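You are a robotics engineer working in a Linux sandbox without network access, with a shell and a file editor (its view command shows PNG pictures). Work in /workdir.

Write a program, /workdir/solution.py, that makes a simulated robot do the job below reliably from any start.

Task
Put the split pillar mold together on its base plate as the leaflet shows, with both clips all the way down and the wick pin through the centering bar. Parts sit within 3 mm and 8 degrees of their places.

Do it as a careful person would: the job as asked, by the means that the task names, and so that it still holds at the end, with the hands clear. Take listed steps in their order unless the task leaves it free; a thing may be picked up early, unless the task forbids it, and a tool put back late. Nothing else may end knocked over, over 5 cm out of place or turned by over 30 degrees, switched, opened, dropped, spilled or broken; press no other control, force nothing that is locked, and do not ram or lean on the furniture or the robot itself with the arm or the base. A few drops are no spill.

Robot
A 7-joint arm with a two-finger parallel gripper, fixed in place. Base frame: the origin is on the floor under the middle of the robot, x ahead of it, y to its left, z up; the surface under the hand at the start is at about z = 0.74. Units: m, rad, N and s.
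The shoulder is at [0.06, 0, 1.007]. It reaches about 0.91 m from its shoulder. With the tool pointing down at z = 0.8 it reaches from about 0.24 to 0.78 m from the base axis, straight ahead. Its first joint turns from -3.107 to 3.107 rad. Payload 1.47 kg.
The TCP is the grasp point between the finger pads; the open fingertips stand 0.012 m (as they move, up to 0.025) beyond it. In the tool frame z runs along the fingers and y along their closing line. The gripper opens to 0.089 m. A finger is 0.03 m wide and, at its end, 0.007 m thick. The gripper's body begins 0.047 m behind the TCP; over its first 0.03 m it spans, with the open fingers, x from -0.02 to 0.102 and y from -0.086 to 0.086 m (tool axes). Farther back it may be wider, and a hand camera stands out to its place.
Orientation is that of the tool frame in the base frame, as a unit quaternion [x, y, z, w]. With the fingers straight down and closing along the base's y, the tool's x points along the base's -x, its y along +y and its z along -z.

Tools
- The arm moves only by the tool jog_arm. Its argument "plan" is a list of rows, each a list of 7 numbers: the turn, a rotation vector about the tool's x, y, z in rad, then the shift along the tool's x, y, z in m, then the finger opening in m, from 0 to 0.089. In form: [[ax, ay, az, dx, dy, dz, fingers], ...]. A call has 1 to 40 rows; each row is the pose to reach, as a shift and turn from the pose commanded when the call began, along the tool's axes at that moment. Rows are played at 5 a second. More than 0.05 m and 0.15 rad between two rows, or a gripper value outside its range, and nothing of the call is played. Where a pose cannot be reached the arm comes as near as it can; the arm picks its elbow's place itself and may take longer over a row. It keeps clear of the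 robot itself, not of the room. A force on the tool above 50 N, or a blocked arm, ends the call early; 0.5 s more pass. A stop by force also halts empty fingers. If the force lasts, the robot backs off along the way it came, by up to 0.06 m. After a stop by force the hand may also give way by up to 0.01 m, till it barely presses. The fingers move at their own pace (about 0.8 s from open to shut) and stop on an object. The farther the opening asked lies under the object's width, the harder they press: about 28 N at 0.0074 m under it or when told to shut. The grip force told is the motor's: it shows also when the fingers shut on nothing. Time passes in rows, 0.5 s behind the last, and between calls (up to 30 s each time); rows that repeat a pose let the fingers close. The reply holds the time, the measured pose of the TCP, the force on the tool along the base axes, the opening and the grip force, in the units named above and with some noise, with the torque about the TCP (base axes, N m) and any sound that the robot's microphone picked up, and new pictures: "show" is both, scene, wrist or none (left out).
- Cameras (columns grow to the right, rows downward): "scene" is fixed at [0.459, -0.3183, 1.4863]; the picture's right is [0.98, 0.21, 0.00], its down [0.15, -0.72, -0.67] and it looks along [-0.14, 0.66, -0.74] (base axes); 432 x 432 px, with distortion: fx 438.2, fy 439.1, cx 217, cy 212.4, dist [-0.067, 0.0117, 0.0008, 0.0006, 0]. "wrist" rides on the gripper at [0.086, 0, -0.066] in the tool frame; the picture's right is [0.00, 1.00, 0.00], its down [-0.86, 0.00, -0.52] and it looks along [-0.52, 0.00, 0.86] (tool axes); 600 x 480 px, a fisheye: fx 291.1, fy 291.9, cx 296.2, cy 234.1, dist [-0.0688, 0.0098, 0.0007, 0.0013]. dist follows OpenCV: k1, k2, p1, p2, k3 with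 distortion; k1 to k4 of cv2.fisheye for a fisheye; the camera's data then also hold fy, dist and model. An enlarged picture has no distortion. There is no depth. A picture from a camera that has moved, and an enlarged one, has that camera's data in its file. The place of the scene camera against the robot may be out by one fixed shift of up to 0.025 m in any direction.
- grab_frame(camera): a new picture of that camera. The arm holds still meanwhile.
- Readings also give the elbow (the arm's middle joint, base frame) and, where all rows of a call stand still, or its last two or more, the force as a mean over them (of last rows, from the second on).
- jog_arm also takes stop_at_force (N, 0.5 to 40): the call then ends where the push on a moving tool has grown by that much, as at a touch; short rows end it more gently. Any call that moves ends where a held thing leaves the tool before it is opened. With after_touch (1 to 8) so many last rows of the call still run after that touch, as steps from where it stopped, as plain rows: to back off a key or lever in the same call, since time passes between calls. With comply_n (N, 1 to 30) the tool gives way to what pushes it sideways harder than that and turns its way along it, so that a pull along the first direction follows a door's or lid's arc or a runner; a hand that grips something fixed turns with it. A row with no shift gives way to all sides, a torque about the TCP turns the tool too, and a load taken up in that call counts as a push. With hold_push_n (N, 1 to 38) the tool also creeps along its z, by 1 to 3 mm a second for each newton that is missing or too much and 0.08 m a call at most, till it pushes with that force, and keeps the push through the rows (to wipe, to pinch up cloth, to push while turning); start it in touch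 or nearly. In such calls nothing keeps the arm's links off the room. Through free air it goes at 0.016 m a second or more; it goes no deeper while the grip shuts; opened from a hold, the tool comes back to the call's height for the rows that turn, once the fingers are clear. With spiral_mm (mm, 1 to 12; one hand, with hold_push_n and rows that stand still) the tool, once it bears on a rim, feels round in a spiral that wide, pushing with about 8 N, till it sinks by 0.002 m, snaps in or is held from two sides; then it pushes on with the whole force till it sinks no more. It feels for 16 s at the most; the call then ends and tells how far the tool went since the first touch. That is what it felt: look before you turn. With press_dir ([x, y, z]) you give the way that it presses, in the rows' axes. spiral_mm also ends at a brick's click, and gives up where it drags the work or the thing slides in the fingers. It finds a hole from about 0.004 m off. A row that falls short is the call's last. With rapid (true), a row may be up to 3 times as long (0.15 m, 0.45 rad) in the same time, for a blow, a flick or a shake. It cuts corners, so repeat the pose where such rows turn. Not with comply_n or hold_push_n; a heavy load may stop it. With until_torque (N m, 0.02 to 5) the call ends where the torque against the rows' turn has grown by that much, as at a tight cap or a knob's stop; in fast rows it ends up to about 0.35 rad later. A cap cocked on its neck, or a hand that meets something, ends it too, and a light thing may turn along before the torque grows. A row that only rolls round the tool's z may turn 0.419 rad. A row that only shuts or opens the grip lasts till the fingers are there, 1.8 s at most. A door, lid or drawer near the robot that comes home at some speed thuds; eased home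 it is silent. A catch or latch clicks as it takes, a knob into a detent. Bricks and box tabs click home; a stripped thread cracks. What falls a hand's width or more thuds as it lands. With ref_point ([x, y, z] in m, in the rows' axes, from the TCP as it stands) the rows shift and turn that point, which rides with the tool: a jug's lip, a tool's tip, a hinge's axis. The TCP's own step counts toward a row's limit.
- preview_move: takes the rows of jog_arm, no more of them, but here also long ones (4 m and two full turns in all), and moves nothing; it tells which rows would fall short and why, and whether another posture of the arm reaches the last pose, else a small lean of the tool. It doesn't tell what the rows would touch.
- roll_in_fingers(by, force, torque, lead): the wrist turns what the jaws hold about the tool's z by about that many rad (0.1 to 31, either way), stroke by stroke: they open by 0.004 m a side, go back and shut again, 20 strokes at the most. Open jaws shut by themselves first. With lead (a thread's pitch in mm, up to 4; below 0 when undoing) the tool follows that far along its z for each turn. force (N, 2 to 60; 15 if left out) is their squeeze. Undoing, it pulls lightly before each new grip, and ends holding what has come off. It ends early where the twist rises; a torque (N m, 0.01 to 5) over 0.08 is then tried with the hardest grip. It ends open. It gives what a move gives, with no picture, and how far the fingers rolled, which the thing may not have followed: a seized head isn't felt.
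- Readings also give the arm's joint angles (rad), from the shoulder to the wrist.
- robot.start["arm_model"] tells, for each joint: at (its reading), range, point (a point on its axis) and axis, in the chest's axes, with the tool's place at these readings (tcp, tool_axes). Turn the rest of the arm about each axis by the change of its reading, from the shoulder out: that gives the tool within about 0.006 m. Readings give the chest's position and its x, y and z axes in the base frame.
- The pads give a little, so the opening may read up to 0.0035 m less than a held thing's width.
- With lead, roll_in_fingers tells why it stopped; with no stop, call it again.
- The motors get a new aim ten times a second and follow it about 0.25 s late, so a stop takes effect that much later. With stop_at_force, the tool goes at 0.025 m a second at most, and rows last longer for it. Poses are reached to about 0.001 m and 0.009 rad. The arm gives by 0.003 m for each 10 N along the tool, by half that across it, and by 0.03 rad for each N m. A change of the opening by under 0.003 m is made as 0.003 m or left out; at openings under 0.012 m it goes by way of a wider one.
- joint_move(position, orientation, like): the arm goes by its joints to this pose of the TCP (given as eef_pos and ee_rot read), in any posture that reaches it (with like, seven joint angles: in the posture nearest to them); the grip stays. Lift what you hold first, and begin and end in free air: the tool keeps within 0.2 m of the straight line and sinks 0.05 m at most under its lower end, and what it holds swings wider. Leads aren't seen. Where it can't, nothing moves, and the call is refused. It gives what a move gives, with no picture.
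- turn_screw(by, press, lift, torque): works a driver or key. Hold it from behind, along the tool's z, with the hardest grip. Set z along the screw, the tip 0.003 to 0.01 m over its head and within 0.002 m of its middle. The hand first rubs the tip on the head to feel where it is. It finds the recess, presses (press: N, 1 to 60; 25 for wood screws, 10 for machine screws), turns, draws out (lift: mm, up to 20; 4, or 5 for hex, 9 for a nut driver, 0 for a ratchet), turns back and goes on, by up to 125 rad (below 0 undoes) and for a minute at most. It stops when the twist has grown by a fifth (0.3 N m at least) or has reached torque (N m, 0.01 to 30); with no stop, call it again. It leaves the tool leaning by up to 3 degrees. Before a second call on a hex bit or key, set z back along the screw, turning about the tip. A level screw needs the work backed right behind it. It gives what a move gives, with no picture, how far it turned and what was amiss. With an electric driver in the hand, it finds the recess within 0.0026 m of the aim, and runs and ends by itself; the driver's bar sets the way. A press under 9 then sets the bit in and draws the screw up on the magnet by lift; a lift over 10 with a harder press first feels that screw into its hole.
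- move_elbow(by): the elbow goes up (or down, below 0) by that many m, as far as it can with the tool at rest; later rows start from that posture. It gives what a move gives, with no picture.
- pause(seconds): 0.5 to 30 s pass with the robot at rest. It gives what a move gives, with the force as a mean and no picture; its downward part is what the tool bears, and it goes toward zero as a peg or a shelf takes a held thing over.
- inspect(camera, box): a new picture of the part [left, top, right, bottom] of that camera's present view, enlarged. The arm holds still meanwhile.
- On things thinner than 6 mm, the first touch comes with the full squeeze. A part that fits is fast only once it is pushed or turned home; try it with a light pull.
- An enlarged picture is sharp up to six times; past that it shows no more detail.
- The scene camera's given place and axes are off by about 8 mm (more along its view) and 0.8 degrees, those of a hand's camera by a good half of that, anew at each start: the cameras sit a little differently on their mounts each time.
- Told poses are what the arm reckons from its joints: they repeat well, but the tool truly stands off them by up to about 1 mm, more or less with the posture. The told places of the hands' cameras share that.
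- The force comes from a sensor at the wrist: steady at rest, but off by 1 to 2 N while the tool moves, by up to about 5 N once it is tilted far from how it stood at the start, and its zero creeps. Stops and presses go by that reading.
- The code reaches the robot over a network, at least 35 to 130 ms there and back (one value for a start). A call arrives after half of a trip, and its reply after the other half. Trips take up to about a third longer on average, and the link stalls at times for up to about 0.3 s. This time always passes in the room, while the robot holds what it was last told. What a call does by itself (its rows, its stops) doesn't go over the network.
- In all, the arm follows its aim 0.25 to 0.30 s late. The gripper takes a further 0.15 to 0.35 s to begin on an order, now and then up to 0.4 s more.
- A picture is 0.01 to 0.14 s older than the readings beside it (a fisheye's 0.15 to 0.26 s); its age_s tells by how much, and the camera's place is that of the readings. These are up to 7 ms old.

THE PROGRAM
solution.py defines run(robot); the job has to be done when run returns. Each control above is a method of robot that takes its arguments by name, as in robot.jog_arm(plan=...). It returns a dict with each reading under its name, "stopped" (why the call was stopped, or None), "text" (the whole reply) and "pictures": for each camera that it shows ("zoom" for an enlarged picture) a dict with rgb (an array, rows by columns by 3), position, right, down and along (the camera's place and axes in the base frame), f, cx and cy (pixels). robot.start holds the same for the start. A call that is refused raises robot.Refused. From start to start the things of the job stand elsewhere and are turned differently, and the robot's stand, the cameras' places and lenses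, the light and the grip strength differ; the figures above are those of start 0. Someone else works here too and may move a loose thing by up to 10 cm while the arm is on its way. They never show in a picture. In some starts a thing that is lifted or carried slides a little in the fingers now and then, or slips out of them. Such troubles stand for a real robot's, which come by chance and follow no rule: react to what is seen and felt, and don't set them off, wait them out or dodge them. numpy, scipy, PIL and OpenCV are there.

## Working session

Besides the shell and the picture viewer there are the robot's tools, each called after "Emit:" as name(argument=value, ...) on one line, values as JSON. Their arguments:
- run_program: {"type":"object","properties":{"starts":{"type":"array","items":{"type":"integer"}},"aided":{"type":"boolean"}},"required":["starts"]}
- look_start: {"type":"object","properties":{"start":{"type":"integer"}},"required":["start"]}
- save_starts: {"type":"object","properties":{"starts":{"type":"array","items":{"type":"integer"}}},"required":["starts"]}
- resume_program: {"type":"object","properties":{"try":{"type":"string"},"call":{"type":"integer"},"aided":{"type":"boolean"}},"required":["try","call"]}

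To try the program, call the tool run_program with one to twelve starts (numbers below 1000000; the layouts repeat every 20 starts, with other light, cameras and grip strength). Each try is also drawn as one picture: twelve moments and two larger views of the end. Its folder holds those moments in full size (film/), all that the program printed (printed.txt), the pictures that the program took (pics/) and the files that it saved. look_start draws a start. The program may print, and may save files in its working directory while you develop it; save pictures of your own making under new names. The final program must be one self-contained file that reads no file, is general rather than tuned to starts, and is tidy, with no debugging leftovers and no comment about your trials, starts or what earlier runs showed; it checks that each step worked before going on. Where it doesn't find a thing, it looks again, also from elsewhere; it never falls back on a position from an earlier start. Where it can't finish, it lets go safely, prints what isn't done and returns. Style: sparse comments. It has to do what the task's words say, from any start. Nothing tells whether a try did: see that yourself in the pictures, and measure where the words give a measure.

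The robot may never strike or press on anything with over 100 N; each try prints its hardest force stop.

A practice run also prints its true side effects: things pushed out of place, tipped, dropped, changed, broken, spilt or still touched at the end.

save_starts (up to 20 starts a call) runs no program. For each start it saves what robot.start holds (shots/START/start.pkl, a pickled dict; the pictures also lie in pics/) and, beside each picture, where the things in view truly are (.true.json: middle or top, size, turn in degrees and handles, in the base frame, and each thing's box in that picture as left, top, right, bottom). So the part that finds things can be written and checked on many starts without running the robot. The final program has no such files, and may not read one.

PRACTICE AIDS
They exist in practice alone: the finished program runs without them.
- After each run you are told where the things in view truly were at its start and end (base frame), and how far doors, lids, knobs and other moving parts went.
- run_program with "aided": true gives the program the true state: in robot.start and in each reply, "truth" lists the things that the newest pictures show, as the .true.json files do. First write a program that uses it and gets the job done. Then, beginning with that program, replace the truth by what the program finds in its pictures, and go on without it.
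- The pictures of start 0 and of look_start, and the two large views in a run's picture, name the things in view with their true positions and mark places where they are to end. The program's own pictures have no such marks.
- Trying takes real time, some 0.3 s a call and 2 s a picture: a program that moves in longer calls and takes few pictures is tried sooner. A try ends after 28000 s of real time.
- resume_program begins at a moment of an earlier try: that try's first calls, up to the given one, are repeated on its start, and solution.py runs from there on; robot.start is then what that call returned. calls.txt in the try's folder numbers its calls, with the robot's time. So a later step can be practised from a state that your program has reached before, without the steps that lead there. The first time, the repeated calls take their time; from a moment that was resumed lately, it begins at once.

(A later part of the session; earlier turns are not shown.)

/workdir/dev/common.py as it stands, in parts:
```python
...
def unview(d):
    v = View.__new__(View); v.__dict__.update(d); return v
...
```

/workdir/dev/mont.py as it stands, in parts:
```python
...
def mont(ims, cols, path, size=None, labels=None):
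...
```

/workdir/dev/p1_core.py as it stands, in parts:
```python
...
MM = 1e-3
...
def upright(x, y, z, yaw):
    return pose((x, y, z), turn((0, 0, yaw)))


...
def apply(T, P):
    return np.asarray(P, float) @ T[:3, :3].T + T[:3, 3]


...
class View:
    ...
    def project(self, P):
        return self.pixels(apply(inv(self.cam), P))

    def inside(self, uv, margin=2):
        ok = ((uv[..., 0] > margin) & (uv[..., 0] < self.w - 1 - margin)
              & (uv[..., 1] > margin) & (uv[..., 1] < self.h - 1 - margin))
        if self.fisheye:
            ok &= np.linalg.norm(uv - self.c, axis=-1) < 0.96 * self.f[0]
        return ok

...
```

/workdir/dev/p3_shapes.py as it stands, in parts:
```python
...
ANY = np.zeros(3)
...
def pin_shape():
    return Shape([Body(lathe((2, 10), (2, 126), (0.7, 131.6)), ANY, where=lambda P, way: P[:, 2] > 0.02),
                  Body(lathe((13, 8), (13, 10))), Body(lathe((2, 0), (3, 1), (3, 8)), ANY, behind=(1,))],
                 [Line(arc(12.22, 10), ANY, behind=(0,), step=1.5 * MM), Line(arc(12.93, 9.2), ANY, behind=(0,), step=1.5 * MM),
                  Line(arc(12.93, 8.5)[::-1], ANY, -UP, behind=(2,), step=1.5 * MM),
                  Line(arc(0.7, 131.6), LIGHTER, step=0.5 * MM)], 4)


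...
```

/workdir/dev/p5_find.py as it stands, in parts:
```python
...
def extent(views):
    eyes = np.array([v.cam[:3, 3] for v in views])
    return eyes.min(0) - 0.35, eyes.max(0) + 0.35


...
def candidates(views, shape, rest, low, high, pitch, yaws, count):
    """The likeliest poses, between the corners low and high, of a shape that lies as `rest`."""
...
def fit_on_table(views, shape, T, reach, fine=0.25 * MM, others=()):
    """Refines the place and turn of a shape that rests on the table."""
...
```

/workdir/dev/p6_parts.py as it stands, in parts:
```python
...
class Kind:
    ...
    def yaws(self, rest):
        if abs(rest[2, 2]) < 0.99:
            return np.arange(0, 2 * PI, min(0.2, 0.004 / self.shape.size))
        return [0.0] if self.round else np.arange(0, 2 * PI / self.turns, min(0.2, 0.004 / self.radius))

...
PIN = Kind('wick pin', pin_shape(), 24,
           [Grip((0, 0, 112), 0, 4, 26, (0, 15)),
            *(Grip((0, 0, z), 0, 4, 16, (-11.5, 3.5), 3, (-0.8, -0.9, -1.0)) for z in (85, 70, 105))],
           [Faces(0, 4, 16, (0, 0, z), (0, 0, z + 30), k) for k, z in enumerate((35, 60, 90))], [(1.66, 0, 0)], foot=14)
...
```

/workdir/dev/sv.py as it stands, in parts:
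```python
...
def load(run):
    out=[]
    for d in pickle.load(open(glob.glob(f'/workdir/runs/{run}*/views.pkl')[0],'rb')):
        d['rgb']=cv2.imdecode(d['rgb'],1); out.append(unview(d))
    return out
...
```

```bash
cd /workdir/dev; cat p9_job.py dbg.py inj.py sv.py common.py
```

```text
# ---------------------------------------------------------------- the job

class Job(Bench):
    def __init__(self, robot):
        super().__init__(robot)
        self.plan = self.bias = None

    def see_held(self, standing=False):
        """Measures how the held part sits in the fingers. Returns whether it was made out.

        One picture tells the distance badly; its bias is learnt while the part still stands on its support.
        """
        arm, kind = self.arm, self.held.kind
        view = arm.look(apply(arm.tool @ self.in_hand, kind.corners), 0.008)
        pad = inv(arm.tool) @ upright(*apply(arm.tool, (0, 0, 0.015)), heading_of(arm.tool))
        ray = apply(inv(arm.mount) @ self.in_hand, kind.corners.mean(0))
        ray /= np.linalg.norm(ray)
        if standing:
            self.bias, play, slides = 0.0, [0.002, 0.002, 0.0002, 0.01, 0.004, 0.08, 0.002], [(0, 0)]
        else:
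            play = [0.0003, 0.0003, 0.003, 0.01, 0.005 if kind is PIN else 0.04, 0.02, 0.0015]
            slides = [(0, 0), (-0.006, 0), (-0.013, 0), (0, 0.12), (0, -0.12), (-0.005, 0.25), (-0.005, -0.25)]
        blockers, best = fingers(view), None
        for z, pitch in slides:
            at = lambda x: pad @ nudge(x[:6] + (0, 0, z, 0, pitch, 0)) @ inv(pad) @ self.in_hand
            seen = lambda x: shifted(inv(arm.mount) @ at(x), ray * (self.bias + x[6]))
            fit = Fit(lambda x: [(view, kind.shape, seen(x), blockers)], play, 4 * MM)
            fit.pose = at(fit.x)
            if best is None or fit.score > best.score + 0.05:
                best = fit
            if best.score > 0.55:
                break
        if best.score < 0.75 * self.GOOD:
            return False
        self.in_hand = best.pose
        self.bias += best.x[6] * standing
        return True

    def depth(self, H, part):
        """How far the fingers of the hand at H reach below the top of a part."""
        tips = apply(H, box((-15, 15), (0,), (25,)) * MM)
        return apply(part.pose, part.kind.corners)[:, 2].max() - tips[:, 2].min()

    def pick(self, part, plan):
        """Takes a part up. Returns whether it is in the hand."""
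        arm, before = self.arm, part.pose
        at = lambda lift: shifted(part.pose @ plan.hand, UP * lift)
        depth = self.depth(at(0), part)
        there = self.go(self.over(at(0))) and arm.move(at(depth + 0.04), grip=plan.grip.gap, hold=2)
        there = there and self.see(part, 4 * MM)
        there = there and arm.move(at(depth + 0.012), step=0.01, hold=2) and self.see(part, 2 * MM)
        if there and arm.move(at(depth + 0.008)):
            if not arm.move(at(0), step=0.004, stop_at_force=6):
                there = arm.tool[2, 3] < at(0.002)[2, 3] and arm.move(shifted(arm.aim, UP * 0.002))
            if there:
                arm.move(grip=0, hold=3)
                self.held, self.plan, self.in_hand = part, plan, inv(arm.tool) @ part.pose
                if abs(arm.opening - plan.grip.width) < 0.002 and (self.see_held(standing=True) or not plan.seat):
                    arm.holding = arm.opening
                    arm.move(shifted(arm.aim, UP * 0.02), step=0.005)
                    return True
                self.release()
            arm.move(shifted(arm.aim, UP * (depth + 0.02)), step=0.01)
        part.misses.append(before)
        self.rise()
        arm.move(grip=OPEN, hold=2)
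        self.find_again(part, part.middle)
        return False

    def carry(self, H):
        """Takes the held part to over the hand pose H."""
        path = self.chain.solve(H) is not None and Planner(self, self.held).route(H)
        if not (path and self.arm.follow(path) or self.go(self.over(H))):
            raise GiveUp(f'the arm cannot take the {self.held.kind.name} to its place')

    def release(self):
        """Opens the fingers and lifts them off the part."""
        arm, part = self.arm, self.held
        part.pose = arm.tool @ self.in_hand
        arm.move(grip=self.plan.grip.gap, hold=3)
        self.held = None
        arm.move(shifted(arm.aim, UP * (self.depth(arm.aim, part) + 0.03)), step=0.015)

    def put_down(self, T):
        """Sets the held part down at the pose T."""
        arm, H = self.arm, T @ inv(self.in_hand)
        self.carry(shifted(H, UP * 0.02))
        arm.move(shifted(H, UP * 0.02), step=0.015)
        if not arm.move(shifted(H, UP * -0.004), step=0.002, stop_at_force=5):
            arm.move(shifted(arm.aim, UP * 0.0005))
        self.release()
        self.rise()
        arm.move(grip=OPEN, hold=2)

    def over_seat(self, z, x=0.0, y=0.0, out=0.0):
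        """The hand pose that holds the part z over its seat and `out` beside it, shifted by x and y of the hand.

        The second half leans outward, so that the pads keep off the first, and stays clear of it until it is low.
        """
        D = pose((0, out, z))
        if self.held.kind is HALF and any(p.seat for p in self.parts if p.kind is HALF):
            pads = apply(inv(self.in_hand), box((-15, 15), (0,), (12, 24)) * MM)
            lean = max(0, 0.001 - pads[:, 1].min()) / 0.088
            D = shifted(D, (0, 0.003 * (z > 0.015), 0)) @ about((0, 0.024, 0), pose(R=turn((-lean, 0, 0))))
        H = self.plate.pose @ self.plan.goal @ D @ inv(self.in_hand)
        return shifted(H, turn((0, 0, heading_of(H))) @ (x, y, 0))

    def line_up(self, hover):
        """Brings the held part to hang just over its seat, and measures both."""
        arm, kind = self.arm, self.held.kind
        for _ in range(6):
            if apart(arm.aim, self.over_seat(hover)) > 0.008:
                self.carry(self.over_seat(hover, out=0.06 * (kind is HALF)))
                self.see_held()
                if not self.see_plate():
                    continue
                arm.move(self.over_seat(hover + max(0, (arm.aim - self.over_seat(hover))[2, 3])), step=0.012)
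            arm.move(self.over_seat(hover), step=0.015, hold=2, **({'stop_at_force': 6} if kind is HALF else {}))
            self.see_held()
            if self.see_plate() and np.linalg.norm((arm.aim - self.over_seat(hover))[:3, 3]) < 0.003:
                return
        raise GiveUp(f'the {kind.name} cannot be lined up with its place')

    def insert(self, seat):
        """Lowers the held part into its seat until it touches. Returns how high it then stands."""
        arm, hover = self.arm, seat.free + 0.01
        for x, y in MM * np.array([(0, 0), (0, 0), (1.5, 0), (-1.5, 0), (0, 1.5), (0, -1.5), (3, 0), (-3, 0)]):
            self.line_up(hover)
            arm.move(self.over_seat(hover, x, y))
            for z in (0.017, 0.013, -0.008) if seat.kind is HALF else (-0.008,):
                if not arm.move(self.over_seat(z, x, y), step=0.002, stop_at_force=seat.force):
                    break
            height = (arm.tool - self.over_seat(0))[2, 3]
            if height < (0.0055 if seat.push_fit else 0.0022):
                return height
            arm.move(shifted(arm.aim, UP * (hover - height)), step=0.005)
        raise GiveUp(f'the {seat.kind.name} does not go into its place')

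    def press(self, seat, heading):
        """Pushes a part home with the fingertips. Returns how high it then stands."""
        arm, kind = self.arm, seat.kind
        opening, x = (0.0125, 0.008) if kind is CLIP else (0.02, 0.0)
        H = hand(apply(self.plate.pose @ seat.pose, (x, 0, kind.height)) + UP * reach_of_fingers(opening), heading)
        arm.move(shifted(H, UP * 0.025), grip=opening, hold=3)
        arm.move(shifted(H, UP * 0.008), step=0.01, hold=2)
        height = arm.push(H[2, 3], 38, 18)
        arm.move(shifted(H, UP * 0.002), step=0.004)
        arm.move(shifted(H, UP * 0.045), step=0.015)
        arm.move(grip=OPEN, hold=2)
        return height

    def place(self, part, seat):
        """Puts the held part in its seat and checks that it sits there."""
        height = self.insert(seat)
        self.release()
        if seat.push_fit:
            height = self.press(seat, heading_of(self.arm.aim))
        sits = self.inspect_seat(part, self.plan.goal)
        if sits and height < 0.0022:
            part.pose, part.seat, seat.part = self.plate.pose @ seat.pose, seat, part
        else:
            part.misses.append(part.pose)
            self.find_again(part, part.middle)
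            self.adopt(part)

    def adopt(self, part):
        """Counts a part as placed if close pictures have shown it in an empty seat that takes no pressing."""
        kind = part.kind
        for seat in self.seats:
            if part.pose is not None and seat.kind is kind and not seat.part and not seat.push_fit:
                ends = [(0, 0, 0), (0, 0, kind.height)] if kind.round else kind.corners
                off = min(np.abs(apply(self.plate.pose @ seat.pose @ s, ends) - apply(part.pose, ends)).max() for s in kind.spins)
                if off < 0.002:
                    part.pose, part.seat, seat.part = self.plate.pose @ seat.pose, seat, part

    def check_mold(self):
        """Makes sure that the parts which could have been knocked out of their seats are still there."""
        placed = {kind: sum(p.kind is kind for p in self.parts if p.seat) for kind in (PIN, HALF, COLLAR, BAR)}
        hidden = {SEAL: placed[PIN], PIN: placed[HALF] > 1, HALF: placed[COLLAR], COLLAR: placed[BAR]}
        self.go(self.over(hand(self.plate.middle, self.chain.azimuth(self.plate.middle) + PI)))
        self.arm.move()
        self.see_plate()
        astray = [p for p in self.parts if p.seat and not hidden.get(p.kind) and not self.inspect_seat(p, p.seat.pose)]
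        for part in astray:
            part.seat.part = part.seat = part.pose = None
        for part in astray:
            self.find_again(part, self.plate.middle)
            self.adopt(part)

    def recover(self):
        """Takes stock after a part has slipped out of the fingers."""
        part, spot = self.held, apply(self.arm.tool @ self.in_hand, self.held.kind.shape.middle)
        print(f'The {part.kind.name} slipped out of the fingers; looking for it.')
        self.held = part.pose = None
        self.arm.move(grip=self.plan.grip.gap, hold=3)
        self.rise()
        self.arm.move(grip=OPEN, hold=2)
        self.check_mold()
        self.find_again(part, spot)
        self.adopt(part)

    def loose_near(self, spot, radius):
        """The loose parts that come this near to a spot, the nearest first."""
        gaps = {p: np.linalg.norm((apply(p.pose, p.kind.corners) - spot)[:, :2], axis=1).min()
                for p in self.parts if not p.seat and p.pose is not None}
        return sorted((p for p in gaps if gaps[p] < radius), key=gaps.get)

    def way_out(self, part, seats):
        """The part to move, and the plan if a grip will do, so that this one can be taken or is out of the way."""
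        plan = Planner(self, part).aside()
        for other in () if plan else self.loose_near(part.middle, 0.15):
            planner = Planner(self, part, ignoring=other)
            if other is not part and (any(map(planner.to_seat, seats)) or planner.aside()):
                return other, Planner(self, other).aside(keep_off=part.middle)
        return part, plan

    def choose(self, seats):
        """The part to move next towards filling these seats, and the plan for it if a grip will do."""
        parts = [p for p in self.parts if p.kind is seats[0].kind and not p.seat]
        for part in parts:
            if part.pose is None:
                self.find_again(part, self.plate.middle)
        planners = [Planner(self, p) for p in parts if p.pose is not None]
        if not planners:
            raise GiveUp(f'the {seats[0].kind.name} was not found')
        orders = [[(p.part, p.to_seat(s)) for p, s in zip(planners, order)] for order in (seats, seats[::-1])[:len(seats)]]
        pairs = min(orders, key=lambda order: sum(plan.cost if plan else 100 for _, plan in order))
        on_plate = self.loose_near(self.plate.middle, 0.052)
        part, plan = min(pairs, key=lambda pair: (pair[0] not in on_plate, pair[1].cost if pair[1] else -1))
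        for other in on_plate:
            if other is not part:
                return self.way_out(other, ())
        return (part, plan) if plan else self.way_out(part, seats)

    def shove(self, part):
        """Pushes a part that cannot be gripped a little way into the open."""
        arm, ends = self.arm, Planner(self, part).shove()
        if not (ends and self.go(self.over(ends[0]))):
            raise GiveUp(f'the hand cannot get at the {part.kind.name}')
        begin, end = ends
        arm.move(shifted(begin, UP * (self.depth(begin, part) + 0.015)), grip=0, hold=3)
        if arm.move(begin, step=0.004, stop_at_force=5):
            arm.move(end, step=0.004, stop_at_force=8)
        travel = (arm.aim - begin)[:3, 3] * (1, 1, 0)
        arm.move(shifted(arm.aim, -0.08 * travel))
        part.pose = shifted(part.pose, travel)
        self.rise()
        arm.move(grip=OPEN, hold=2)

    def advance(self, seats):
        part, plan = self.choose(seats)
        if not plan:
            self.shove(part)
        elif not self.pick(part, plan):
            return
        elif plan.seat:
            return self.place(part, plan.seat)
        else:
            self.put_down(plan.goal)
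        score, part.pose = self.examine(part, part.pose)
        if score < self.GOOD:
            self.find_again(part, part.middle)

    def assemble(self):
        self.find_all()
        for _ in range(40):
            empty = [[seat for seat in step if not seat.part] for step in self.steps]
            if not any(empty):
                self.check_mold()
                if all(seat.part for seat in self.seats):
                    return
                continue
            try:
                self.advance(next(filter(None, empty)))
            except Slipped:
                self.recover()
        raise GiveUp('too many attempts have failed')

    def let_go(self):
        """Sets down what is in the hand, where it came from, and moves the hand clear."""
        if self.held:
            try:
                self.put_down(self.held.pose)
            except Slipped:
                self.held = None
        self.rise()
        self.arm.move(grip=OPEN, hold=2)


def run(robot):
    job = Job(robot)
    try:
        job.assemble()
    except (GiveUp, robot.Refused) as reason:
        print('Stopped:', reason)
    try:
        job.let_go()
    except (GiveUp, robot.Refused) as reason:
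        print('The hand could not be moved clear:', reason)
    missing = [seat.kind.name for seat in job.seats if not seat.part]
    print('Not in place: ' + ', '.join(missing) if missing else 'The mold is put together.')


# ---- development wrapper
import pickle, time, traceback
np.set_printoptions(precision=1, suppress=True, linewidth=200)
LOG, LINES, BRIEF = [], [], []
def say(*a): LINES.append(' '.join(str(x) for x in a))
def _arm(s): return getattr(s, 'arm', None) or (s.bench.arm if hasattr(s, 'bench') else s)
def _wrap(cls, name, fmt):
    f = getattr(cls, name)
    def g(self, *a, **k):
        t, c = _arm(self).now['clock'], time.process_time()
        r = f(self, *a, **k)
        s = fmt(self, a, k, r)
        c = time.process_time() - c
        if s: say('%5.0f' % t, name, s, '(cpu %.0f)' % c if c > 3 else '')
        return r
    setattr(cls, name, g)
FITS = []
_fi = Fit.__init__
def _fit(self, *a, **k):
    _fi(self, *a, **k); FITS.append(self); del FITS[:-8]
    for e, h in zip(self.edges, self.hits):
        if e.count:
            m = e.view.__dict__.setdefault('marks', []); m.append((self.score, e.uv.astype(np.float32), h.astype(np.float32)))
            m.sort(key=lambda x: -x[0]); del m[3:]
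Fit.__init__ = _fit
def _look(self, a, k, v):
    v.n = len(LOG); v.clock = self.now['clock']; LOG.append(v); del FITS[:]
_wrap(Arm, 'look', _look)
def sc(): return '#%d ' % (len(LOG)-1) + ' '.join('%.2f/%d' % (f.score, f.count) for f in FITS)
def P(T): return None if T is None else '%s %.1f' % (T[:3, 3]*1e3, np.degrees(yaw_of(T))) + (' tilt %.0f' % np.degrees(np.arccos(T[2, 2])) if T[2, 2] < 0.999 else '')
def ev(s): BRIEF.append(s); return s
def _mv(self, a, k, r):
    n = self.now; extra = {q: v for q, v in n.items() if 'sound' in q or 'heard' in q}
    if not r or extra or 'stop_at_force' in k:
        if n['stopped'] and 'stop_at_force' not in k: ev('STOP %.0fs ' % n['clock'] + n['stopped'][17:50])
        return '%s z %.4f F %s o %.4f %s %s' % (r, n['eef_pos'][2], n['ft_force'], n['opening'], (n['stopped'] or '')[:70], extra or '')
_wrap(Arm, 'play', _mv)
_wrap(Arm, 'travel', lambda s, a, k, r: None if r else ev('TRAVEL FAILED') + ' %s %s' % (P(a[0]), s.now['stopped']))
_wrap(Arm, 'jump', lambda s, a, k, r: None if r else '%s %s %s %s' % (r, s.now['joint angles'], a[1], s.now['stopped'] if r is None else ev('JUMP STOP ' + s.now['stopped'][:50])))
_wrap(Bench, 'detect', lambda s, a, k, r: '%s %s' % (a[0].kind.name, P(a[0].pose)))
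_wrap(Bench, 'matches', lambda s, a, k, r: None if len(a) < 4 else '%s #%d %s' % (a[0].kind.name, len(LOG)-1, '; '.join('%.2f %s' % (m, P(T)) for m, T in r[:4])))
_wrap(Bench, 'examine', lambda s, a, k, r: '%s %.2f %s #%d' % (a[0].kind.name, r[0], P(r[1]), len(LOG)-1))
_wrap(Bench, 'calibrate', lambda s, a, k, r: '%s %s' % (FITS[-1].x*1e3, sc()))
_wrap(Bench, 'find_again', lambda s, a, k, r: ev(('again %s' if r else 'LOST %s') % a[0].kind.name) + ' %s' % P(a[0].pose))
_wrap(Bench, 'see', lambda s, a, k, r: '%s %s %s %s' % (a[0].kind.name, r or ev('unseen '+a[0].kind.name), P(a[0].pose), sc()))
def _held(s, a, k, r):
    X = s.in_hand
    return '%s o %.4f at %s axis %s bias %.1f %s' % (r or ev('NOT HELD '+s.held.kind.name), s.arm.opening, X[:3, 3]*1e3, np.degrees(X[:2, 2]), 1e3*(s.bias if k else FITS[0].x[6] if FITS and len(FITS[0].x) == 7 else 0), sc())
_wrap(Job, 'see_held', _held)
def lean(T): return np.degrees(np.arccos(np.clip(-T[2, 2], -1, 1))).round()
_wrap(Job, 'choose', lambda s, a, k, r: ev('SHOVE ' + r[0].kind.name) if not r[1] else '---- %s %s cost %.1f lean %s -> %s' % (r[0].kind.name, 'seat' if r[1].seat else ev('aside'), r[1].cost, lean(r[0].pose @ r[1].hand), lean(r[1].goal @ r[1].hand)))
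_wrap(Planner, 'route', lambda s, a, k, r: ev('no route') if r is None else 'z %.3f..%.3f n %d' % (min(H[2, 3] for H in r), max(H[2, 3] for H in r), len(r)))
def _seat(s, a, k, r):
    D = inv(s.plate.pose @ a[1]) @ a[0].pose
    return '%s %s %s %s' % (a[0].kind.name, r or ev('SEAT %s %s' % (r, a[0].kind.name)), np.r_[D[:3, 3]*1e3, np.degrees(rotvec(D))], sc())
_wrap(Bench, 'inspect_seat', _seat)
_wrap(Job, 'press', lambda s, a, k, r: (ev if r > 0.001 else str)('press %s %.1f' % (a[0].kind.name, r*1e3)))
_wrap(Job, 'insert', lambda s, a, k, r: (ev if abs(r) > 0.0015 and not a[0].push_fit else str)('%s short %.1f' % (a[0].kind.name, r*1e3)))
_wrap(Arm, 'push', lambda s, a, k, r: 'F %s' % s.force)
_wrap(Job, 'pick', lambda s, a, k, r: 'o %.4f' % s.arm.opening if r else ev('NOT PICKED '+a[0].kind.name))
_wrap(Job, 'place', lambda s, a, k, r: 'ok' if a[1].part else ev('NOT PLACED '+a[0].kind.name))
_rec = Job.recover
def _recover(self):
    say('%5.0f' % self.arm.now['clock'], ev('SLIP ' + self.held.kind.name), P(self.arm.tool), self.arm.now['stopped']); _rec(self)
Job.recover = _recover
_run = run
def run(robot):
    t = time.time()
    try: _run(robot)
    except Exception: print(traceback.format_exc()[-900:])
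    open('trace.txt', 'w').write('\n'.join(LINES)+'\n')
    out = []
    for v in LOG:
        d = dict(v.__dict__); d['rgb'] = cv2.imencode('.jpg', d['rgb'], [cv2.IMWRITE_JPEG_QUALITY, 96, cv2.IMWRITE_JPEG_SAMPLING_FACTOR, cv2.IMWRITE_JPEG_SAMPLING_FACTOR_444])[1]; out.append(d)
    pickle.dump(out, open('views.pkl', 'wb'))
    print('; '.join(BRIEF)[:600], '| real %.0f s' % (time.time()-t))


# ---- development only: let parts go on the way
RNG = None
_follow, _carry = Arm.follow, Job.carry
def _inj_carry(self, H):
    global RNG
    RNG = RNG or np.random.default_rng(int(self.arm.robot.start['pictures']['scene']['rgb'].sum()) + SEED)
    part = self.held
    if not getattr(part, 'let', 0) and self.plan.seat and part.kind in KINDS and RNG.random() < CHANCE:
        part.let = 1
        path = Planner(self, part).route(H)
        if path:
            n = max(2, int(len(path) * RNG.uniform(*SPAN)))
            _follow(self.arm, path[:n])
            self.arm.move(shifted(self.arm.aim, UP * RNG.uniform(*LIFT)) @ nudge(np.r_[0, 0, 0, RNG.normal(0, TILT, 2), 0]))
            low = apply(self.arm.tool @ self.in_hand, part.kind.corners)[:, 2].min() - TABLE
            self.arm.move(grip=self.plan.grip.gap, hold=3)
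            say(ev('LET %s %d/%d h%.0f' % (part.kind.name, n, len(path), low * 1e3)))
            raise Slipped
    part.let = 1
    return _carry(self, H)
Job.carry = _inj_carry
# show views of a run: sv.py run n1 n2 ... [m]
from common import *
def load(run):
    out=[]
    for d in pickle.load(open(glob.glob(f'/workdir/runs/{run}*/views.pkl')[0],'rb')):
        d['rgb']=cv2.imdecode(d['rgb'],1); out.append(unview(d))
    return out
if __name__=='__main__':
    V=load(sys.argv[1]); marks='m' in sys.argv; ims=[]
    for n in sys.argv[2:]:
        if n=='m': continue
        v=V[int(n)]; im=v.rgb.copy()
        if marks and getattr(v,'marks',None):
            s,uv,h=max(v.marks,key=lambda m:m[0])
            for p,q in zip(uv,h): cv2.circle(im,(int(p[0]*16),int(p[1]*16)),20,(0,255,0) if q>0.3 else (255,0,255),-1,cv2.LINE_AA,4)
        cv2.putText(im,n,(5,25),0,0.8,(255,255,0),2); ims.append(im)
    mont(ims,min(len(ims),3),'/workdir/view/a.png',(400,400))
import pickle, glob, os, sys, json, time
for _f in sorted(glob.glob('/workdir/dev/p[0-9]_*.py')): exec(compile(open(_f).read(), _f, 'exec'))
from mont import mont
np.set_printoptions(precision=3, suppress=True, linewidth=170)
def oldview(r, key='zoom'):
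    return View(r[key], pose(r['p'], r['R']), r.get('opening', 0.089))
def draw(fit, i, img=None):
    e = fit.edges[i]; im = e.view.rgb.copy() if img is None else img
    if e.count:
        for uv, h in zip(e.uv, fit.hits[i]):
            cv2.circle(im, (int(uv[0]*16), int(uv[1]*16)), 20, (0,255,0) if h > 0.3 else (255,0,255), -1, cv2.LINE_AA, 4)
    return im
def ortho(view, T, xr, yr, s, grid=5):
    xs=np.arange(xr[0],xr[1],1/s); ys=np.arange(yr[1],yr[0],-1/s)
    X,Y=np.meshgrid(xs,ys)
    im=view.sample(view.project(apply(T,np.stack([X,Y,0*X],-1)*MM))).clip(0,255).astype(np.uint8)
    if grid:
      for x in range(int(np.ceil(xr[0]/grid))*grid,int(xr[1]),grid):
        u=int(round((x-xr[0])*s)); cv2.putText(im,str(x),(u-8,12),0,0.35,(255,255,0),1)
        for y in range(int(np.ceil(yr[0]/grid))*grid,int(yr[1]),grid):
            v=int(round((yr[1]-y)*s)); cv2.circle(im,(u,v),1,(0,255,0),-1); cv2.putText(im,str(y),(0,v+4),0,0.35,(255,255,0),1)
    return im
def unview(d):
    v = View.__new__(View); v.__dict__.update(d); return v
def truthpose(t):
    T = upright(t['centre'][0], t['centre'][1], t['foot_top_z'][0], np.radians(t['yaw']))
    return T @ pose((0, -0.012, 0)) if t['name'] == 'mold half' else T
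def survey(k):
    D = pickle.load(open(glob.glob(f'/workdir/runs/01[01]_start{k}/log.pkl')[0], 'rb'))
    return [unview(r['v']) for r in D['log'] if r['tag'] == 'survey'], [unview(r['v']) for r in D['log'] if r['tag'] == 'calib'], D['things'], D['mount']
```

```bash
cd /workdir; ls runs | tail -20; grep -n "examine\|STOP\|matches\|LET\|again" runs/030_start9*/trace.txt | cut -c1-230 | tail -30; ls runs/030_start9*/ runs/030_start9*/film
```

```text
024_start12
024_start2
024_start4
024_start6
025_start20
025_start25
026_start23
026_start24
026_start26
026_start35
027_start0
027_start12
027_start14
027_start2
028_start0
029_start12
030_start1
030_start16
030_start18
030_start9
37:LET wick pin 9/11 h59
42:  166 matches seal #35 0.33 [ 611.7 -308.5  753. ] 94.7; 0.28 [ 611.8 -308.3  740. ] -8.8; 0.14 [ 614.7 -307.6  760.2] 112.2 tilt 90; 0.13 [ 608.4 -307.3  760.2] -108.2 tilt 90 
43:  166 examine seal 0.71 [ 611.5 -309.2  754.4] -139.1 #39 
44:  160 find_again again seal [ 611.5 -309.2  754.4] -139.1 
45:  193 matches wick pin #41 0.38 [ 638.7 -452.8  753.8] -87.2 tilt 95; 0.27 [ 471.6 -451.8  753.8] 86.5 tilt 95; 0.24 [ 496.8 -447.2  753.8] -87.5 tilt 95; 0.19 [ 650.8 -258.4  754. ] -1.6 
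46:  193 examine wick pin 0.35 [ 638.9 -456.8  751.4] -86.4 tilt 98 #45 (cpu 5)
47:  211 examine wick pin 0.37 [ 572.8 -461.6  742.8] -89.8 tilt 93 #49 (cpu 5)
48:  236 examine wick pin 0.37 [ 468.2 -462.7  737.8] -90.4 tilt 90 #53 (cpu 5)
49:  291 matches wick pin #67 0.42 [ 369.6 -459.2  753.8] 89.0 tilt 95; 0.27 [ 326.4 -458.4  753.8] 88.6 tilt 95; 0.26 [361.4 463.5 754. ] -3.2; 0.25 [ 783.9 -456.8  753.8] -88.1 tilt 95 
50:  291 examine wick pin 0.37 [ 479.2 -462.7  738. ] -90.0 tilt 90 #71 (cpu 5)
51:  315 examine wick pin 0.31 [ 485.8 -462.8  724.5] -90.1 tilt 83 #75 (cpu 5)
52:  339 examine wick pin 0.30 [321.6 467.9 769.1] 90.0 tilt 85 #79 (cpu 5)
65:  395 matches wick pin #91 0.29 [288.2 702.7 753.8] -92.3 tilt 95; 0.26 [758.5 -62.9 753.8] -164.4 tilt 95; 0.25 [706.6  84.2 753.8] -163.8 tilt 95; 0.21 [418.1 -44.8 754. ] 1.6 
66:  409 jump False [1.253, 0.981, 0.031, 0.681, -0.021, 1.197, 0.511] [ 1.4  0.9  0.   0.8 -0.   1.1 -0.8] JUMP STOP the force on the tool passed its limit at 63 N (th 
68:  417 jump False [1.363, 0.84, 0.037, 0.916, -0.028, 1.112, -0.695] [ 1.4  0.9  0.   0.8 -0.   1.1 -0.8] JUMP STOP the force on the tool passed its limit at 54 N (th 
70:  419 jump False [1.311, 0.962, 0.021, 0.634, 0.021, 1.438, -1.562] [ 1.4  1.   0.   0.6 -0.   1.5 -2.2] JUMP STOP the force on the tool passed its limit at 81 N (th 
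72:  421 jump False [1.337, 0.869, -0.009, 0.778, 0.009, 1.389, -1.403] [ 1.3  0.3  0.   1.5  0.   1.3 -0.8] JUMP STOP the force on the tool passed its limit at 50 N (th 
74:  422 jump False [1.285, 0.956, 0.065, 0.618, -0.044, 1.504, -1.754] [ 1.4  1.   0.   0.6 -0.   1.5 -2.2] JUMP STOP the force on the tool passed its limit at 80 N (th 
76:  395 examine wick pin 0.40 [291.6 710.2 734.4] -90.3 tilt 90 #93 
77:  424 examine wick pin 0.30 [761.7 -42.5 756.3] -160.9 tilt 90 #97 (cpu 6)
78:  446 examine wick pin 0.28 [732.4  47.8 760. ] -158.1 tilt 99 #101 (cpu 5)
79:  182 find_again again wick pin [291.6 710.2 734.4] -90.3 tilt 90 (cpu 51)
83:  499 examine seal 0.70 [ 603.7 -313.3  754.7] -54.0 #105 
92:  555 examine seal 0.79 [625.3  12.9 740. ] 176.3 #112 
runs/030_start9/:
calls.txt
film
film.png
pics
printed.txt
solution.py
trace.txt
views.pkl

runs/030_start9/film:
00_0s.png
01_24s.png
02_66s.png
03_96s.png
04_121s.png
05_151s.png
06_202s.png
07_259s.png
08_324s.png
09_415s.png
10_542s.png
11_640s.png
```

View /workdir/start0/pics/000_scene.png

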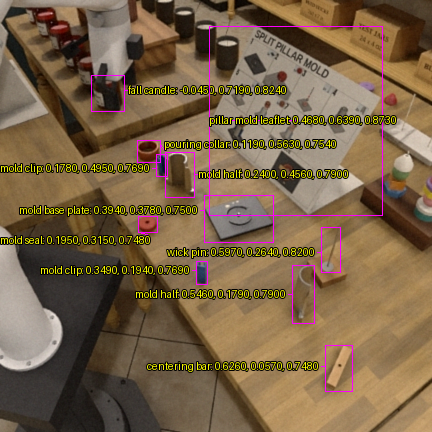

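```bash
cd /workdir; cat dev/t_any.py | head -60; grep -n "matches wick\|examine wick\|again wick\|LET wick\|SLIP" runs/0{2,3}*/trace.txt | cut -c1-210 | head -60
```

```text
from common import *
C=pickle.load(open('cases.pkl','rb'))
Q=PI/2
K={k.name:k for k in (SEAL,PIN,HALF,CLIP,COLLAR,BAR)}
TIPS={'seal':[(0,0,0),(Q,0,0)],'wick pin':[(1.66,0,0)],'half':[(0,0,0),(Q,0,0),(-Q,0,0)],'clip':[(0,0,0),(Q,0,0),(0,Q,0),(0,-Q,0)],
      'collar':[(0,0,0),(Q,0,0),(PI,0,0)],'centering bar':[(0,0,0),(Q,0,0),(PI,0,0)]}
def yaws(kind,tip):
    return [0.0] if kind.round and abs(np.sin(tip[0]))<0.1 else np.arange(0,2*PI,min(0.2,0.004/kind.shape.size))
def search(kind,views,low,high,pitch,count):
    out=[]
    for tip in TIPS[kind.name]:
        for match,T in candidates(views,kind.shape,kind.shape.lying(tip),low,high,pitch,yaws(kind,tip),count):
            out.append((match,T))
    return out
ims=[]
sel=[int(a) for a in sys.argv[1:]] or range(len(C))
for i in sel:
    c=C[i]; kind=K[c['kind']]; far=[unview(v) for v in c['far']]; near=[unview(v) for v in c['near']]; ctr=np.array(c['truth']['centre'])
    t=time.time(); mid=lambda T:apply(T,kind.shape.middle)
    res=[]
    for match,T in search(kind,far,c['spot']-0.33,c['spot']+0.33,1.5*MM,3):
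        vs=[v for v in far if v.inside(v.project(mid(T)),-30)]
        if vs:
            f=fit_on_table(vs,kind.shape,T,3*MM,0.5*MM); res.append((match*f.score,np.linalg.norm((mid(f.pose)-ctr)[:2])))
    res.sort(reverse=True)
    good=[k for k,r in enumerate(res) if r[1]<0.025]; bad=[r[0] for r in res if r[1]>0.04]
    s='far rank %s %.2f vs %.2f (%.0fs)'%(good[0] if good else None,res[good[0]][0] if good else 0,bad[0] if bad else 0,time.time()-t); t=time.time()
    fits=[fit_freely(near,kind.shape,T,6*MM,0.4*MM) for m,T in search(kind,near,ctr-0.03,ctr+0.03,1.5*MM,2)]
    best=max(fits,key=lambda f:f.score); s0=best.score; rng=np.random.default_rng(0)
    for k in range(20):
        if best.score>0.62: break
        T=best.pose; m=mid(T); T=pose(m)@nudge(np.r_[rng.normal(0,0.004,3),rng.normal(0,0.2,3)])@pose(-m)@T
        f=fit_freely(near,kind.shape,T,6*MM,0.4*MM)
        if f.score>best.score: best=f
    tilt=np.degrees(np.arccos(best.pose[2,2]))
    print(i,kind.name,s,'near',np.round(sorted([f.score for f in fits])[::-1][:4],2),'-> %.2f'%best.score,'err',((mid(best.pose)-ctr)*1e3).round(1),'tilt %.0f/%s'%(tilt,c['truth'].get('tilt')),'%.0fs'%(time.time()-t),flush=True)
    ims.append(draw(best,1))
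mont(ims,6,'/workdir/view/a.png',(260,260))
runs/026_start24/trace.txt:18:   76 SLIP seal [299.1 587.6 791.3] 0.0 tilt 180 stopped in row 5: the held thing left the tool; the commanded pose is now the measured one
runs/026_start24/trace.txt:84:  254 SLIP half [540.5 180.6 873.5] 118.1 tilt 179 stopped in row 16: the held thing left the tool; the commanded pose is now the measured one
runs/026_start35/trace.txt:72:  195 SLIP half [720.2 317.7 870. ] 57.8 tilt 162 stopped in row 5: the held thing left the tool; the commanded pose is now the measured one
runs/027_start0/trace.txt:37:LET wick pin 6/14 h46
runs/027_start0/trace.txt:38:  133 SLIP wick pin [516.2 310.3 906.6] 72.9 tilt 173 None
runs/027_start0/trace.txt:42:  149 matches wick pin #35 0.43 [521.2 303.4 753.8] 0.9 tilt 95; 0.35 [554.  414.5 753.8] -135.7 tilt 95; 0.26 [537.3 430.6 753.8] -135.7 tilt 95; 0.26 [520.4 318.2 753.8] 0.8 tilt 
runs/027_start0/trace.txt:43:  149 examine wick pin 0.51 [521.9 302.4 754.6] 0.9 tilt 97 #39 (cpu 6)
runs/027_start0/trace.txt:44:  142 find_again again wick pin [521.9 302.4 754.6] 0.9 tilt 97 (cpu 7)
runs/027_start0/trace.txt:53:  206 examine wick pin 0.57 [507.7 269.2 753.8] -59.1 tilt 95 #46 
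runs/027_start0/trace.txt:116:  359 SLIP clip [354.9 291.2 864.6] -24.7 tilt 176 None
runs/027_start0/trace.txt:154:  550 SLIP clip [277.9 347.8 844.6] -26.2 tilt 171 None
runs/027_start0/trace.txt:219:  800 SLIP collar [315.2 432.1 912.9] 8.9 tilt 171 None
runs/027_start0/trace.txt:266:  958 SLIP centering bar [484.4 186.6 822.3] -116.9 tilt 167 None
runs/027_start12/trace.txt:19:   73 SLIP seal [401.8  72.5 803.8] -93.7 tilt 160 None
runs/027_start12/trace.txt:67:  205 SLIP half [537.1  68.5 878.2] 144.9 tilt 173 None
runs/027_start12/trace.txt:110:  361 SLIP half [571.6 -28.6 891.1] 136.9 tilt 164 None
runs/027_start12/trace.txt:200:  724 SLIP clip [387.4 111.9 820.2] 171.8 tilt 167 None
runs/027_start12/trace.txt:261:  918 SLIP centering bar [434.5  11.  913.7] 157.8 tilt 167 None
runs/027_start14/trace.txt:19:   70 SLIP seal [544.7 -41.8 805.7] -131.3 tilt 173 None
runs/027_start14/trace.txt:106:  281 SLIP clip [501.9  31.8 919.9] 9.5 tilt 179 None
runs/027_start14/trace.txt:132:  412 SLIP clip [436.  -42.7 822.8] -1.9 tilt 166 None
runs/027_start14/trace.txt:197:  683 SLIP collar [560.7  95.5 857.9] 14.1 tilt 166 None
runs/027_start14/trace.txt:235:  780 SLIP centering bar [390.4 -42.7 801.7] 118.9 tilt 175 None
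runs/027_start2/trace.txt:20:   74 SLIP seal [522.4  71.5 812.2] 49.4 tilt 174 None
runs/027_start2/trace.txt:87:  247 SLIP half [345.1 -54.3 908.5] -25.6 tilt 177 None
runs/030_start1/trace.txt:19:   78 SLIP seal [337.6 261.1 827.6] -54.1 tilt 174 None
runs/030_start1/trace.txt:67:  226 SLIP half [561.6 173.3 893.9] 39.1 tilt 175 None
runs/030_start1/trace.txt:110:  405 SLIP half [501.1 272.8 907.1] -124.6 tilt 172 None
runs/030_start1/trace.txt:198:  739 SLIP clip [311.5 263.8 884.5] -29.7 tilt 172 None
runs/030_start1/trace.txt:261:  974 SLIP centering bar [551.7 278.7 821.6] 15.2 tilt 178 None
runs/030_start16/trace.txt:19:   74 SLIP seal [ 398.7 -104.6  811.9] 45.5 tilt 170 None
runs/030_start16/trace.txt:54:LET wick pin 2/10 h75
runs/030_start16/trace.txt:55:  185 SLIP wick pin [ 621.6 -165.1  934.9] 142.3 tilt 170 None
runs/030_start16/trace.txt:62:  227 matches wick pin #50 0.48 [ 607.8 -156.6  753.8] -86.1 tilt 95; 0.36 [ 624.8 -155.2  753.8] -86.0 tilt 95; 0.30 [ 693.6 -105.8  753.8] 178.3 tilt 95; 0.26 [694.4 -37.1 753.8]
runs/030_start16/trace.txt:63:  227 examine wick pin 0.54 [ 607.7 -156.5  753.8] -86.0 tilt 95 #54 (cpu 5)
runs/030_start16/trace.txt:64:  216 find_again again wick pin [ 607.7 -156.5  753.8] -86.0 tilt 95 (cpu 6)
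runs/030_start16/trace.txt:105:  454 examine wick pin 0.58 [615.8 282.3 753.8] -63.6 tilt 95 #81 
runs/030_start16/trace.txt:130:  551 SLIP half [569.3  72.6 914.5] -75.0 tilt 174 None
runs/030_start16/trace.txt:192:  752 SLIP clip [561.6  51.8 856.3] -165.4 tilt 169 None
runs/030_start16/trace.txt:243:  964 SLIP clip [ 443.  -147.8  825.9] 170.3 tilt 162 None
runs/030_start16/trace.txt:301: 1185 SLIP collar [559.7  60.  897.5] 137.5 tilt 173 None
runs/030_start16/trace.txt:351: 1419 SLIP centering bar [506.  -99.3 928.2] 59.1 tilt 164 None
runs/030_start18/trace.txt:19:   72 SLIP seal [164.1 554.6 806.5] -34.6 tilt 175 None
runs/030_start18/trace.txt:50:LET wick pin 3/14 h46
runs/030_start18/trace.txt:51:  184 SLIP wick pin [392.4 431.4 907.1] 33.0 tilt 177 None
runs/030_start18/trace.txt:55:  200 matches wick pin #45 0.49 [361.5 426.6 753.8] -97.4 tilt 95; 0.32 [374.2 425.4 753.8] -97.1 tilt 95; 0.30 [234.2 298.4 753.8] -148.2 tilt 95; 0.29 [319.2 347.4 753.8] -149.0 
runs/030_start18/trace.txt:56:  200 examine wick pin 0.59 [361.2 427.6 753.6] -97.3 tilt 90 #49 
runs/030_start18/trace.txt:57:  193 find_again again wick pin [361.2 427.6 753.6] -97.3 tilt 90 (cpu 3)
runs/030_start9/trace.txt:37:LET wick pin 9/11 h59
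runs/030_start9/trace.txt:38:  150 SLIP wick pin [ 600.4 -272.1  919.7] 33.2 tilt 173 None
runs/030_start9/trace.txt:45:  193 matches wick pin #41 0.38 [ 638.7 -452.8  753.8] -87.2 tilt 95; 0.27 [ 471.6 -451.8  753.8] 86.5 tilt 95; 0.24 [ 496.8 -447.2  753.8] -87.5 tilt 95; 0.19 [ 650.8 -258.4  754. 
runs/030_start9/trace.txt:46:  193 examine wick pin 0.35 [ 638.9 -456.8  751.4] -86.4 tilt 98 #45 (cpu 5)
runs/030_start9/trace.txt:47:  211 examine wick pin 0.37 [ 572.8 -461.6  742.8] -89.8 tilt 93 #49 (cpu 5)
runs/030_start9/trace.txt:48:  236 examine wick pin 0.37 [ 468.2 -462.7  737.8] -90.4 tilt 90 #53 (cpu 5)
runs/030_start9/trace.txt:49:  291 matches wick pin #67 0.42 [ 369.6 -459.2  753.8] 89.0 tilt 95; 0.27 [ 326.4 -458.4  753.8] 88.6 tilt 95; 0.26 [361.4 463.5 754. ] -3.2; 0.25 [ 783.9 -456.8  753.8] -88.1 tilt 
runs/030_start9/trace.txt:50:  291 examine wick pin 0.37 [ 479.2 -462.7  738. ] -90.0 tilt 90 #71 (cpu 5)
runs/030_start9/trace.txt:51:  315 examine wick pin 0.31 [ 485.8 -462.8  724.5] -90.1 tilt 83 #75 (cpu 5)
runs/030_start9/trace.txt:52:  339 examine wick pin 0.30 [321.6 467.9 769.1] 90.0 tilt 85 #79 (cpu 5)
runs/030_start9/trace.txt:65:  395 matches wick pin #91 0.29 [288.2 702.7 753.8] -92.3 tilt 95; 0.26 [758.5 -62.9 753.8] -164.4 tilt 95; 0.25 [706.6  84.2 753.8] -163.8 tilt 95; 0.21 [418.1 -44.8 754. ] 1.6 
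runs/030_start9/trace.txt:76:  395 examine wick pin 0.40 [291.6 710.2 734.4] -90.3 tilt 90 #93 
```

```bash
cd /workdir/dev; cat > t_pin.py <<'EOF'
from sv import *
cases=[]
for run,a,truth in (('027_start0',34,(521.9,302.4,0.9)),('030_start16',49,(607.7,-156.5,-86)),('030_start18',44,(361.2,427.6,-97.3)),('030_start9',40,None)):
    V=load(run); cases.append((run,V[a:a+2],None if truth is None else apply(upright(truth[0]/1e3,truth[1]/1e3,0,np.radians(truth[2])),(0,-0.0655,0.75))))
for i,c in enumerate(pickle.load(open('cases.pkl','rb'))):
    if c['kind']=='wick pin': cases.append(('case%d'%i,[unview(v) for v in c['far']],np.array(c['truth']['centre'])))
pickle.dump([(n,[v.__dict__ for v in V],t) for n,V,t in cases],open('pincases.pkl','wb'))
ims=[]
for n,V,t in cases:
    print(n,len(V),t)
    if t is None: t=np.array([0.6,-0.25,0.75])
    v=V[0]; u=v.project(t).astype(int); r=110
    ims.append(cv2.copyMakeBorder(v.rgb,r,r,r,r,0)[u[1]:u[1]+2*r,u[0]:u[0]+2*r])
mont(ims,4,'/workdir/view/a.png',(380,380))
EOF
python3 t_pin.py; grep -i "pin" /workdir/runs/030_start9/printed.txt | head
```

```text
027_start0 2 [0.523 0.237 0.75 ]
030_start16 2 [ 0.542 -0.161  0.75 ]
030_start18 2 [0.296 0.436 0.75 ]
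030_start9 2 None
case8 1 [ 0.566 -0.119  0.747]
case19 2 [0.34  0.383 0.756]
The wick pin slipped out of the fingers; looking for it.
Stopped: the hand cannot get at the wick pin
Not in place: wick pin, half, half, clip, clip, collar, centering bar
LET wick pin 9/11 h59; SLIP wick pin; SEAT False seal; again seal; TRAVEL FAILED; TRAVEL FAILED; TRAVEL FAILED; TRAVEL FAILED; TRAVEL FAILED; TRAVEL FAILED; JUMP STOP the force on the tool passed its limit at 63 N (th; TRAVEL FAILED; JUMP STOP the force on the tool passed its limit at 54 N (th; TRAVEL FAILED; JUMP STOP the force on the tool passed its limit at 81 N (th; TRAVEL FAILED; JUMP STOP the force on the tool passed its limit at 50 N (th; TRAVEL FAILED; JUMP STOP the force on the tool passed its limit at 80 N (th; TRAVEL FAILED; again wick pin; SHOVE seal; aside; SHOVE wick pin | real 567 s
```

View /workdir/view/a.png

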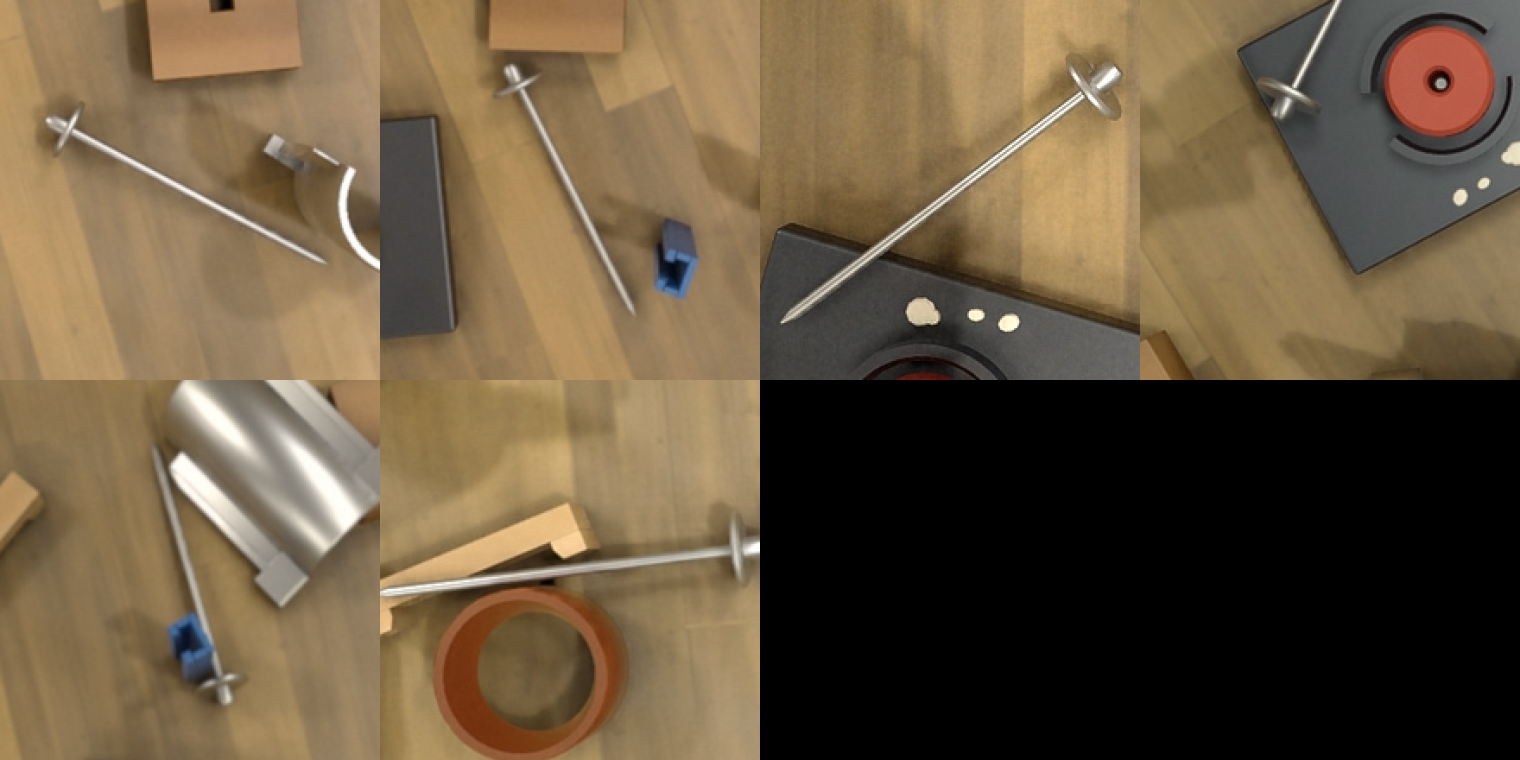

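```bash
cd /workdir/dev; cat > t_pin2.py <<'EOF'
from sv import *
C=[(n,[unview(d) for d in V],t) for n,V,t in pickle.load(open('pincases.pkl','rb'))]
BR=np.array([0,0,0.75])
def variant(cue,disc):
    s=pin_shape(); s.bodies[0].cue=cue; s.bodies[2].cue=cue
    if disc: s.bodies[1].cue=cue; s.bodies[1].brim=0
    return s
for name,sh in (('any',variant(ANY,0)),('bright',variant(BR,0)),('bright+disc',variant(BR,1))):
  print(name)
  for n,V,t in C:
    if t is None: t=np.array([0.628,-0.217,0.755])
    for rest in PIN.rests[1:]:
        res=[]
        for m,T in candidates(V,sh,rest,*extent(V),1.25*MM,PIN.yaws(rest),6):
            mid=apply(T,sh.middle); near=[v for v in V if v.inside(v.project(mid),-30)]
            if not near: continue
            f=fit_on_table(near,sh,T,3*MM,0.5*MM)
            res.append('%.2f*%.2f d%.0f'%(m,f.score,np.linalg.norm((apply(f.pose,sh.middle)-t)[:2])*1e3))
        print('  ',n,res)
EOF
python3 t_pin2.py; grep -A14 -i "at the end" /workdir/runs/030_start9/*.txt | head -5
```

```text
any
   027_start0 ['0.79*0.54 d1', '0.78*0.45 d225', '0.77*0.33 d256', '0.74*0.35 d239', '0.73*0.26 d230', '0.73*0.58 d271']
   030_start16 ['0.78*0.61 d0', '0.75*0.49 d17', '0.73*0.42 d195', '0.72*0.35 d244', '0.72*0.35 d227', '0.72*0.27 d212']
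   030_start18 ['0.81*0.61 d1', '0.74*0.43 d13', '0.73*0.38 d26', '0.73*0.38 d21', '0.72*0.40 d34', '0.70*0.44 d127']
   030_start9 ['0.82*0.19 d267', '0.82*0.30 d305', '0.82*0.13 d275', '0.82*0.33 d256', '0.82*0.19 d289', '0.82*0.45 d245']
   case8 ['0.79*0.64 d1', '0.77*0.32 d302', '0.77*0.32 d297', '0.75*0.42 d292', '0.73*0.34 d19', '0.73*0.21 d308']
   case19 ['0.84*0.62 d0', '0.80*0.42 d21', '0.77*0.51 d26', '0.77*0.38 d161', '0.76*0.32 d159', '0.76*0.47 d161']
bright
   027_start0 ['0.80*0.53 d1', '0.73*0.37 d16', '0.71*0.31 d15', '0.71*0.34 d261', '0.66*0.36 d243', '0.66*0.34 d27']
   030_start16 ['0.78*0.60 d0', '0.74*0.40 d14', '0.70*0.20 d17', '0.70*0.45 d252', '0.69*0.35 d239', '0.69*0.39 d226']
   030_start18 ['0.80*0.60 d1', '0.73*0.37 d14', '0.70*0.40 d16', '0.66*0.37 d32', '0.64*0.35 d32', '0.59*0.35 d47']
   030_start9 ['0.72*0.45 d98', '0.70*0.32 d77', '0.64*0.16 d117', '0.58*0.25 d64', '0.57*0.23 d257', '0.56*0.25 d252']
   case8 ['0.76*0.64 d1', '0.71*0.36 d10', '0.69*0.41 d15', '0.64*0.27 d26', '0.62*0.36 d35', '0.58*0.36 d52']
   case19 ['0.84*0.62 d0', '0.80*0.43 d25', '0.77*0.53 d19', '0.69*0.38 d43', '0.67*0.26 d166', '0.64*0.30 d164']
bright+disc
   027_start0 ['0.79*0.50 d1', '0.70*0.30 d16', '0.67*0.27 d268', '0.65*0.29 d23', '0.61*0.39 d249', '0.60*0.40 d228']
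   030_start16 ['0.78*0.52 d2', '0.72*0.41 d17', '0.66*0.31 d244', '0.64*0.38 d229', '0.61*0.20 d18', '0.59*0.32 d220']
   030_start18 ['0.79*0.54 d1', '0.65*0.33 d15', '0.65*0.36 d20', '0.61*0.34 d32', '0.57*0.39 d37', '0.50*0.40 d52']
   030_start9 ['0.74*0.40 d99', '0.67*0.27 d76', '0.56*0.17 d118', '0.51*0.20 d60', '0.50*0.18 d260', '0.50*0.20 d252']
   case8 ['0.78*0.51 d2', '0.65*0.34 d15', '0.64*0.44 d17', '0.61*0.38 d33', '0.57*0.30 d46', '0.57*0.30 d30']
   case19 ['0.84*0.56 d0', '0.81*0.43 d21', '0.73*0.42 d26', '0.65*0.38 d43', '0.64*0.25 d165', '0.60*0.33 d165']
```

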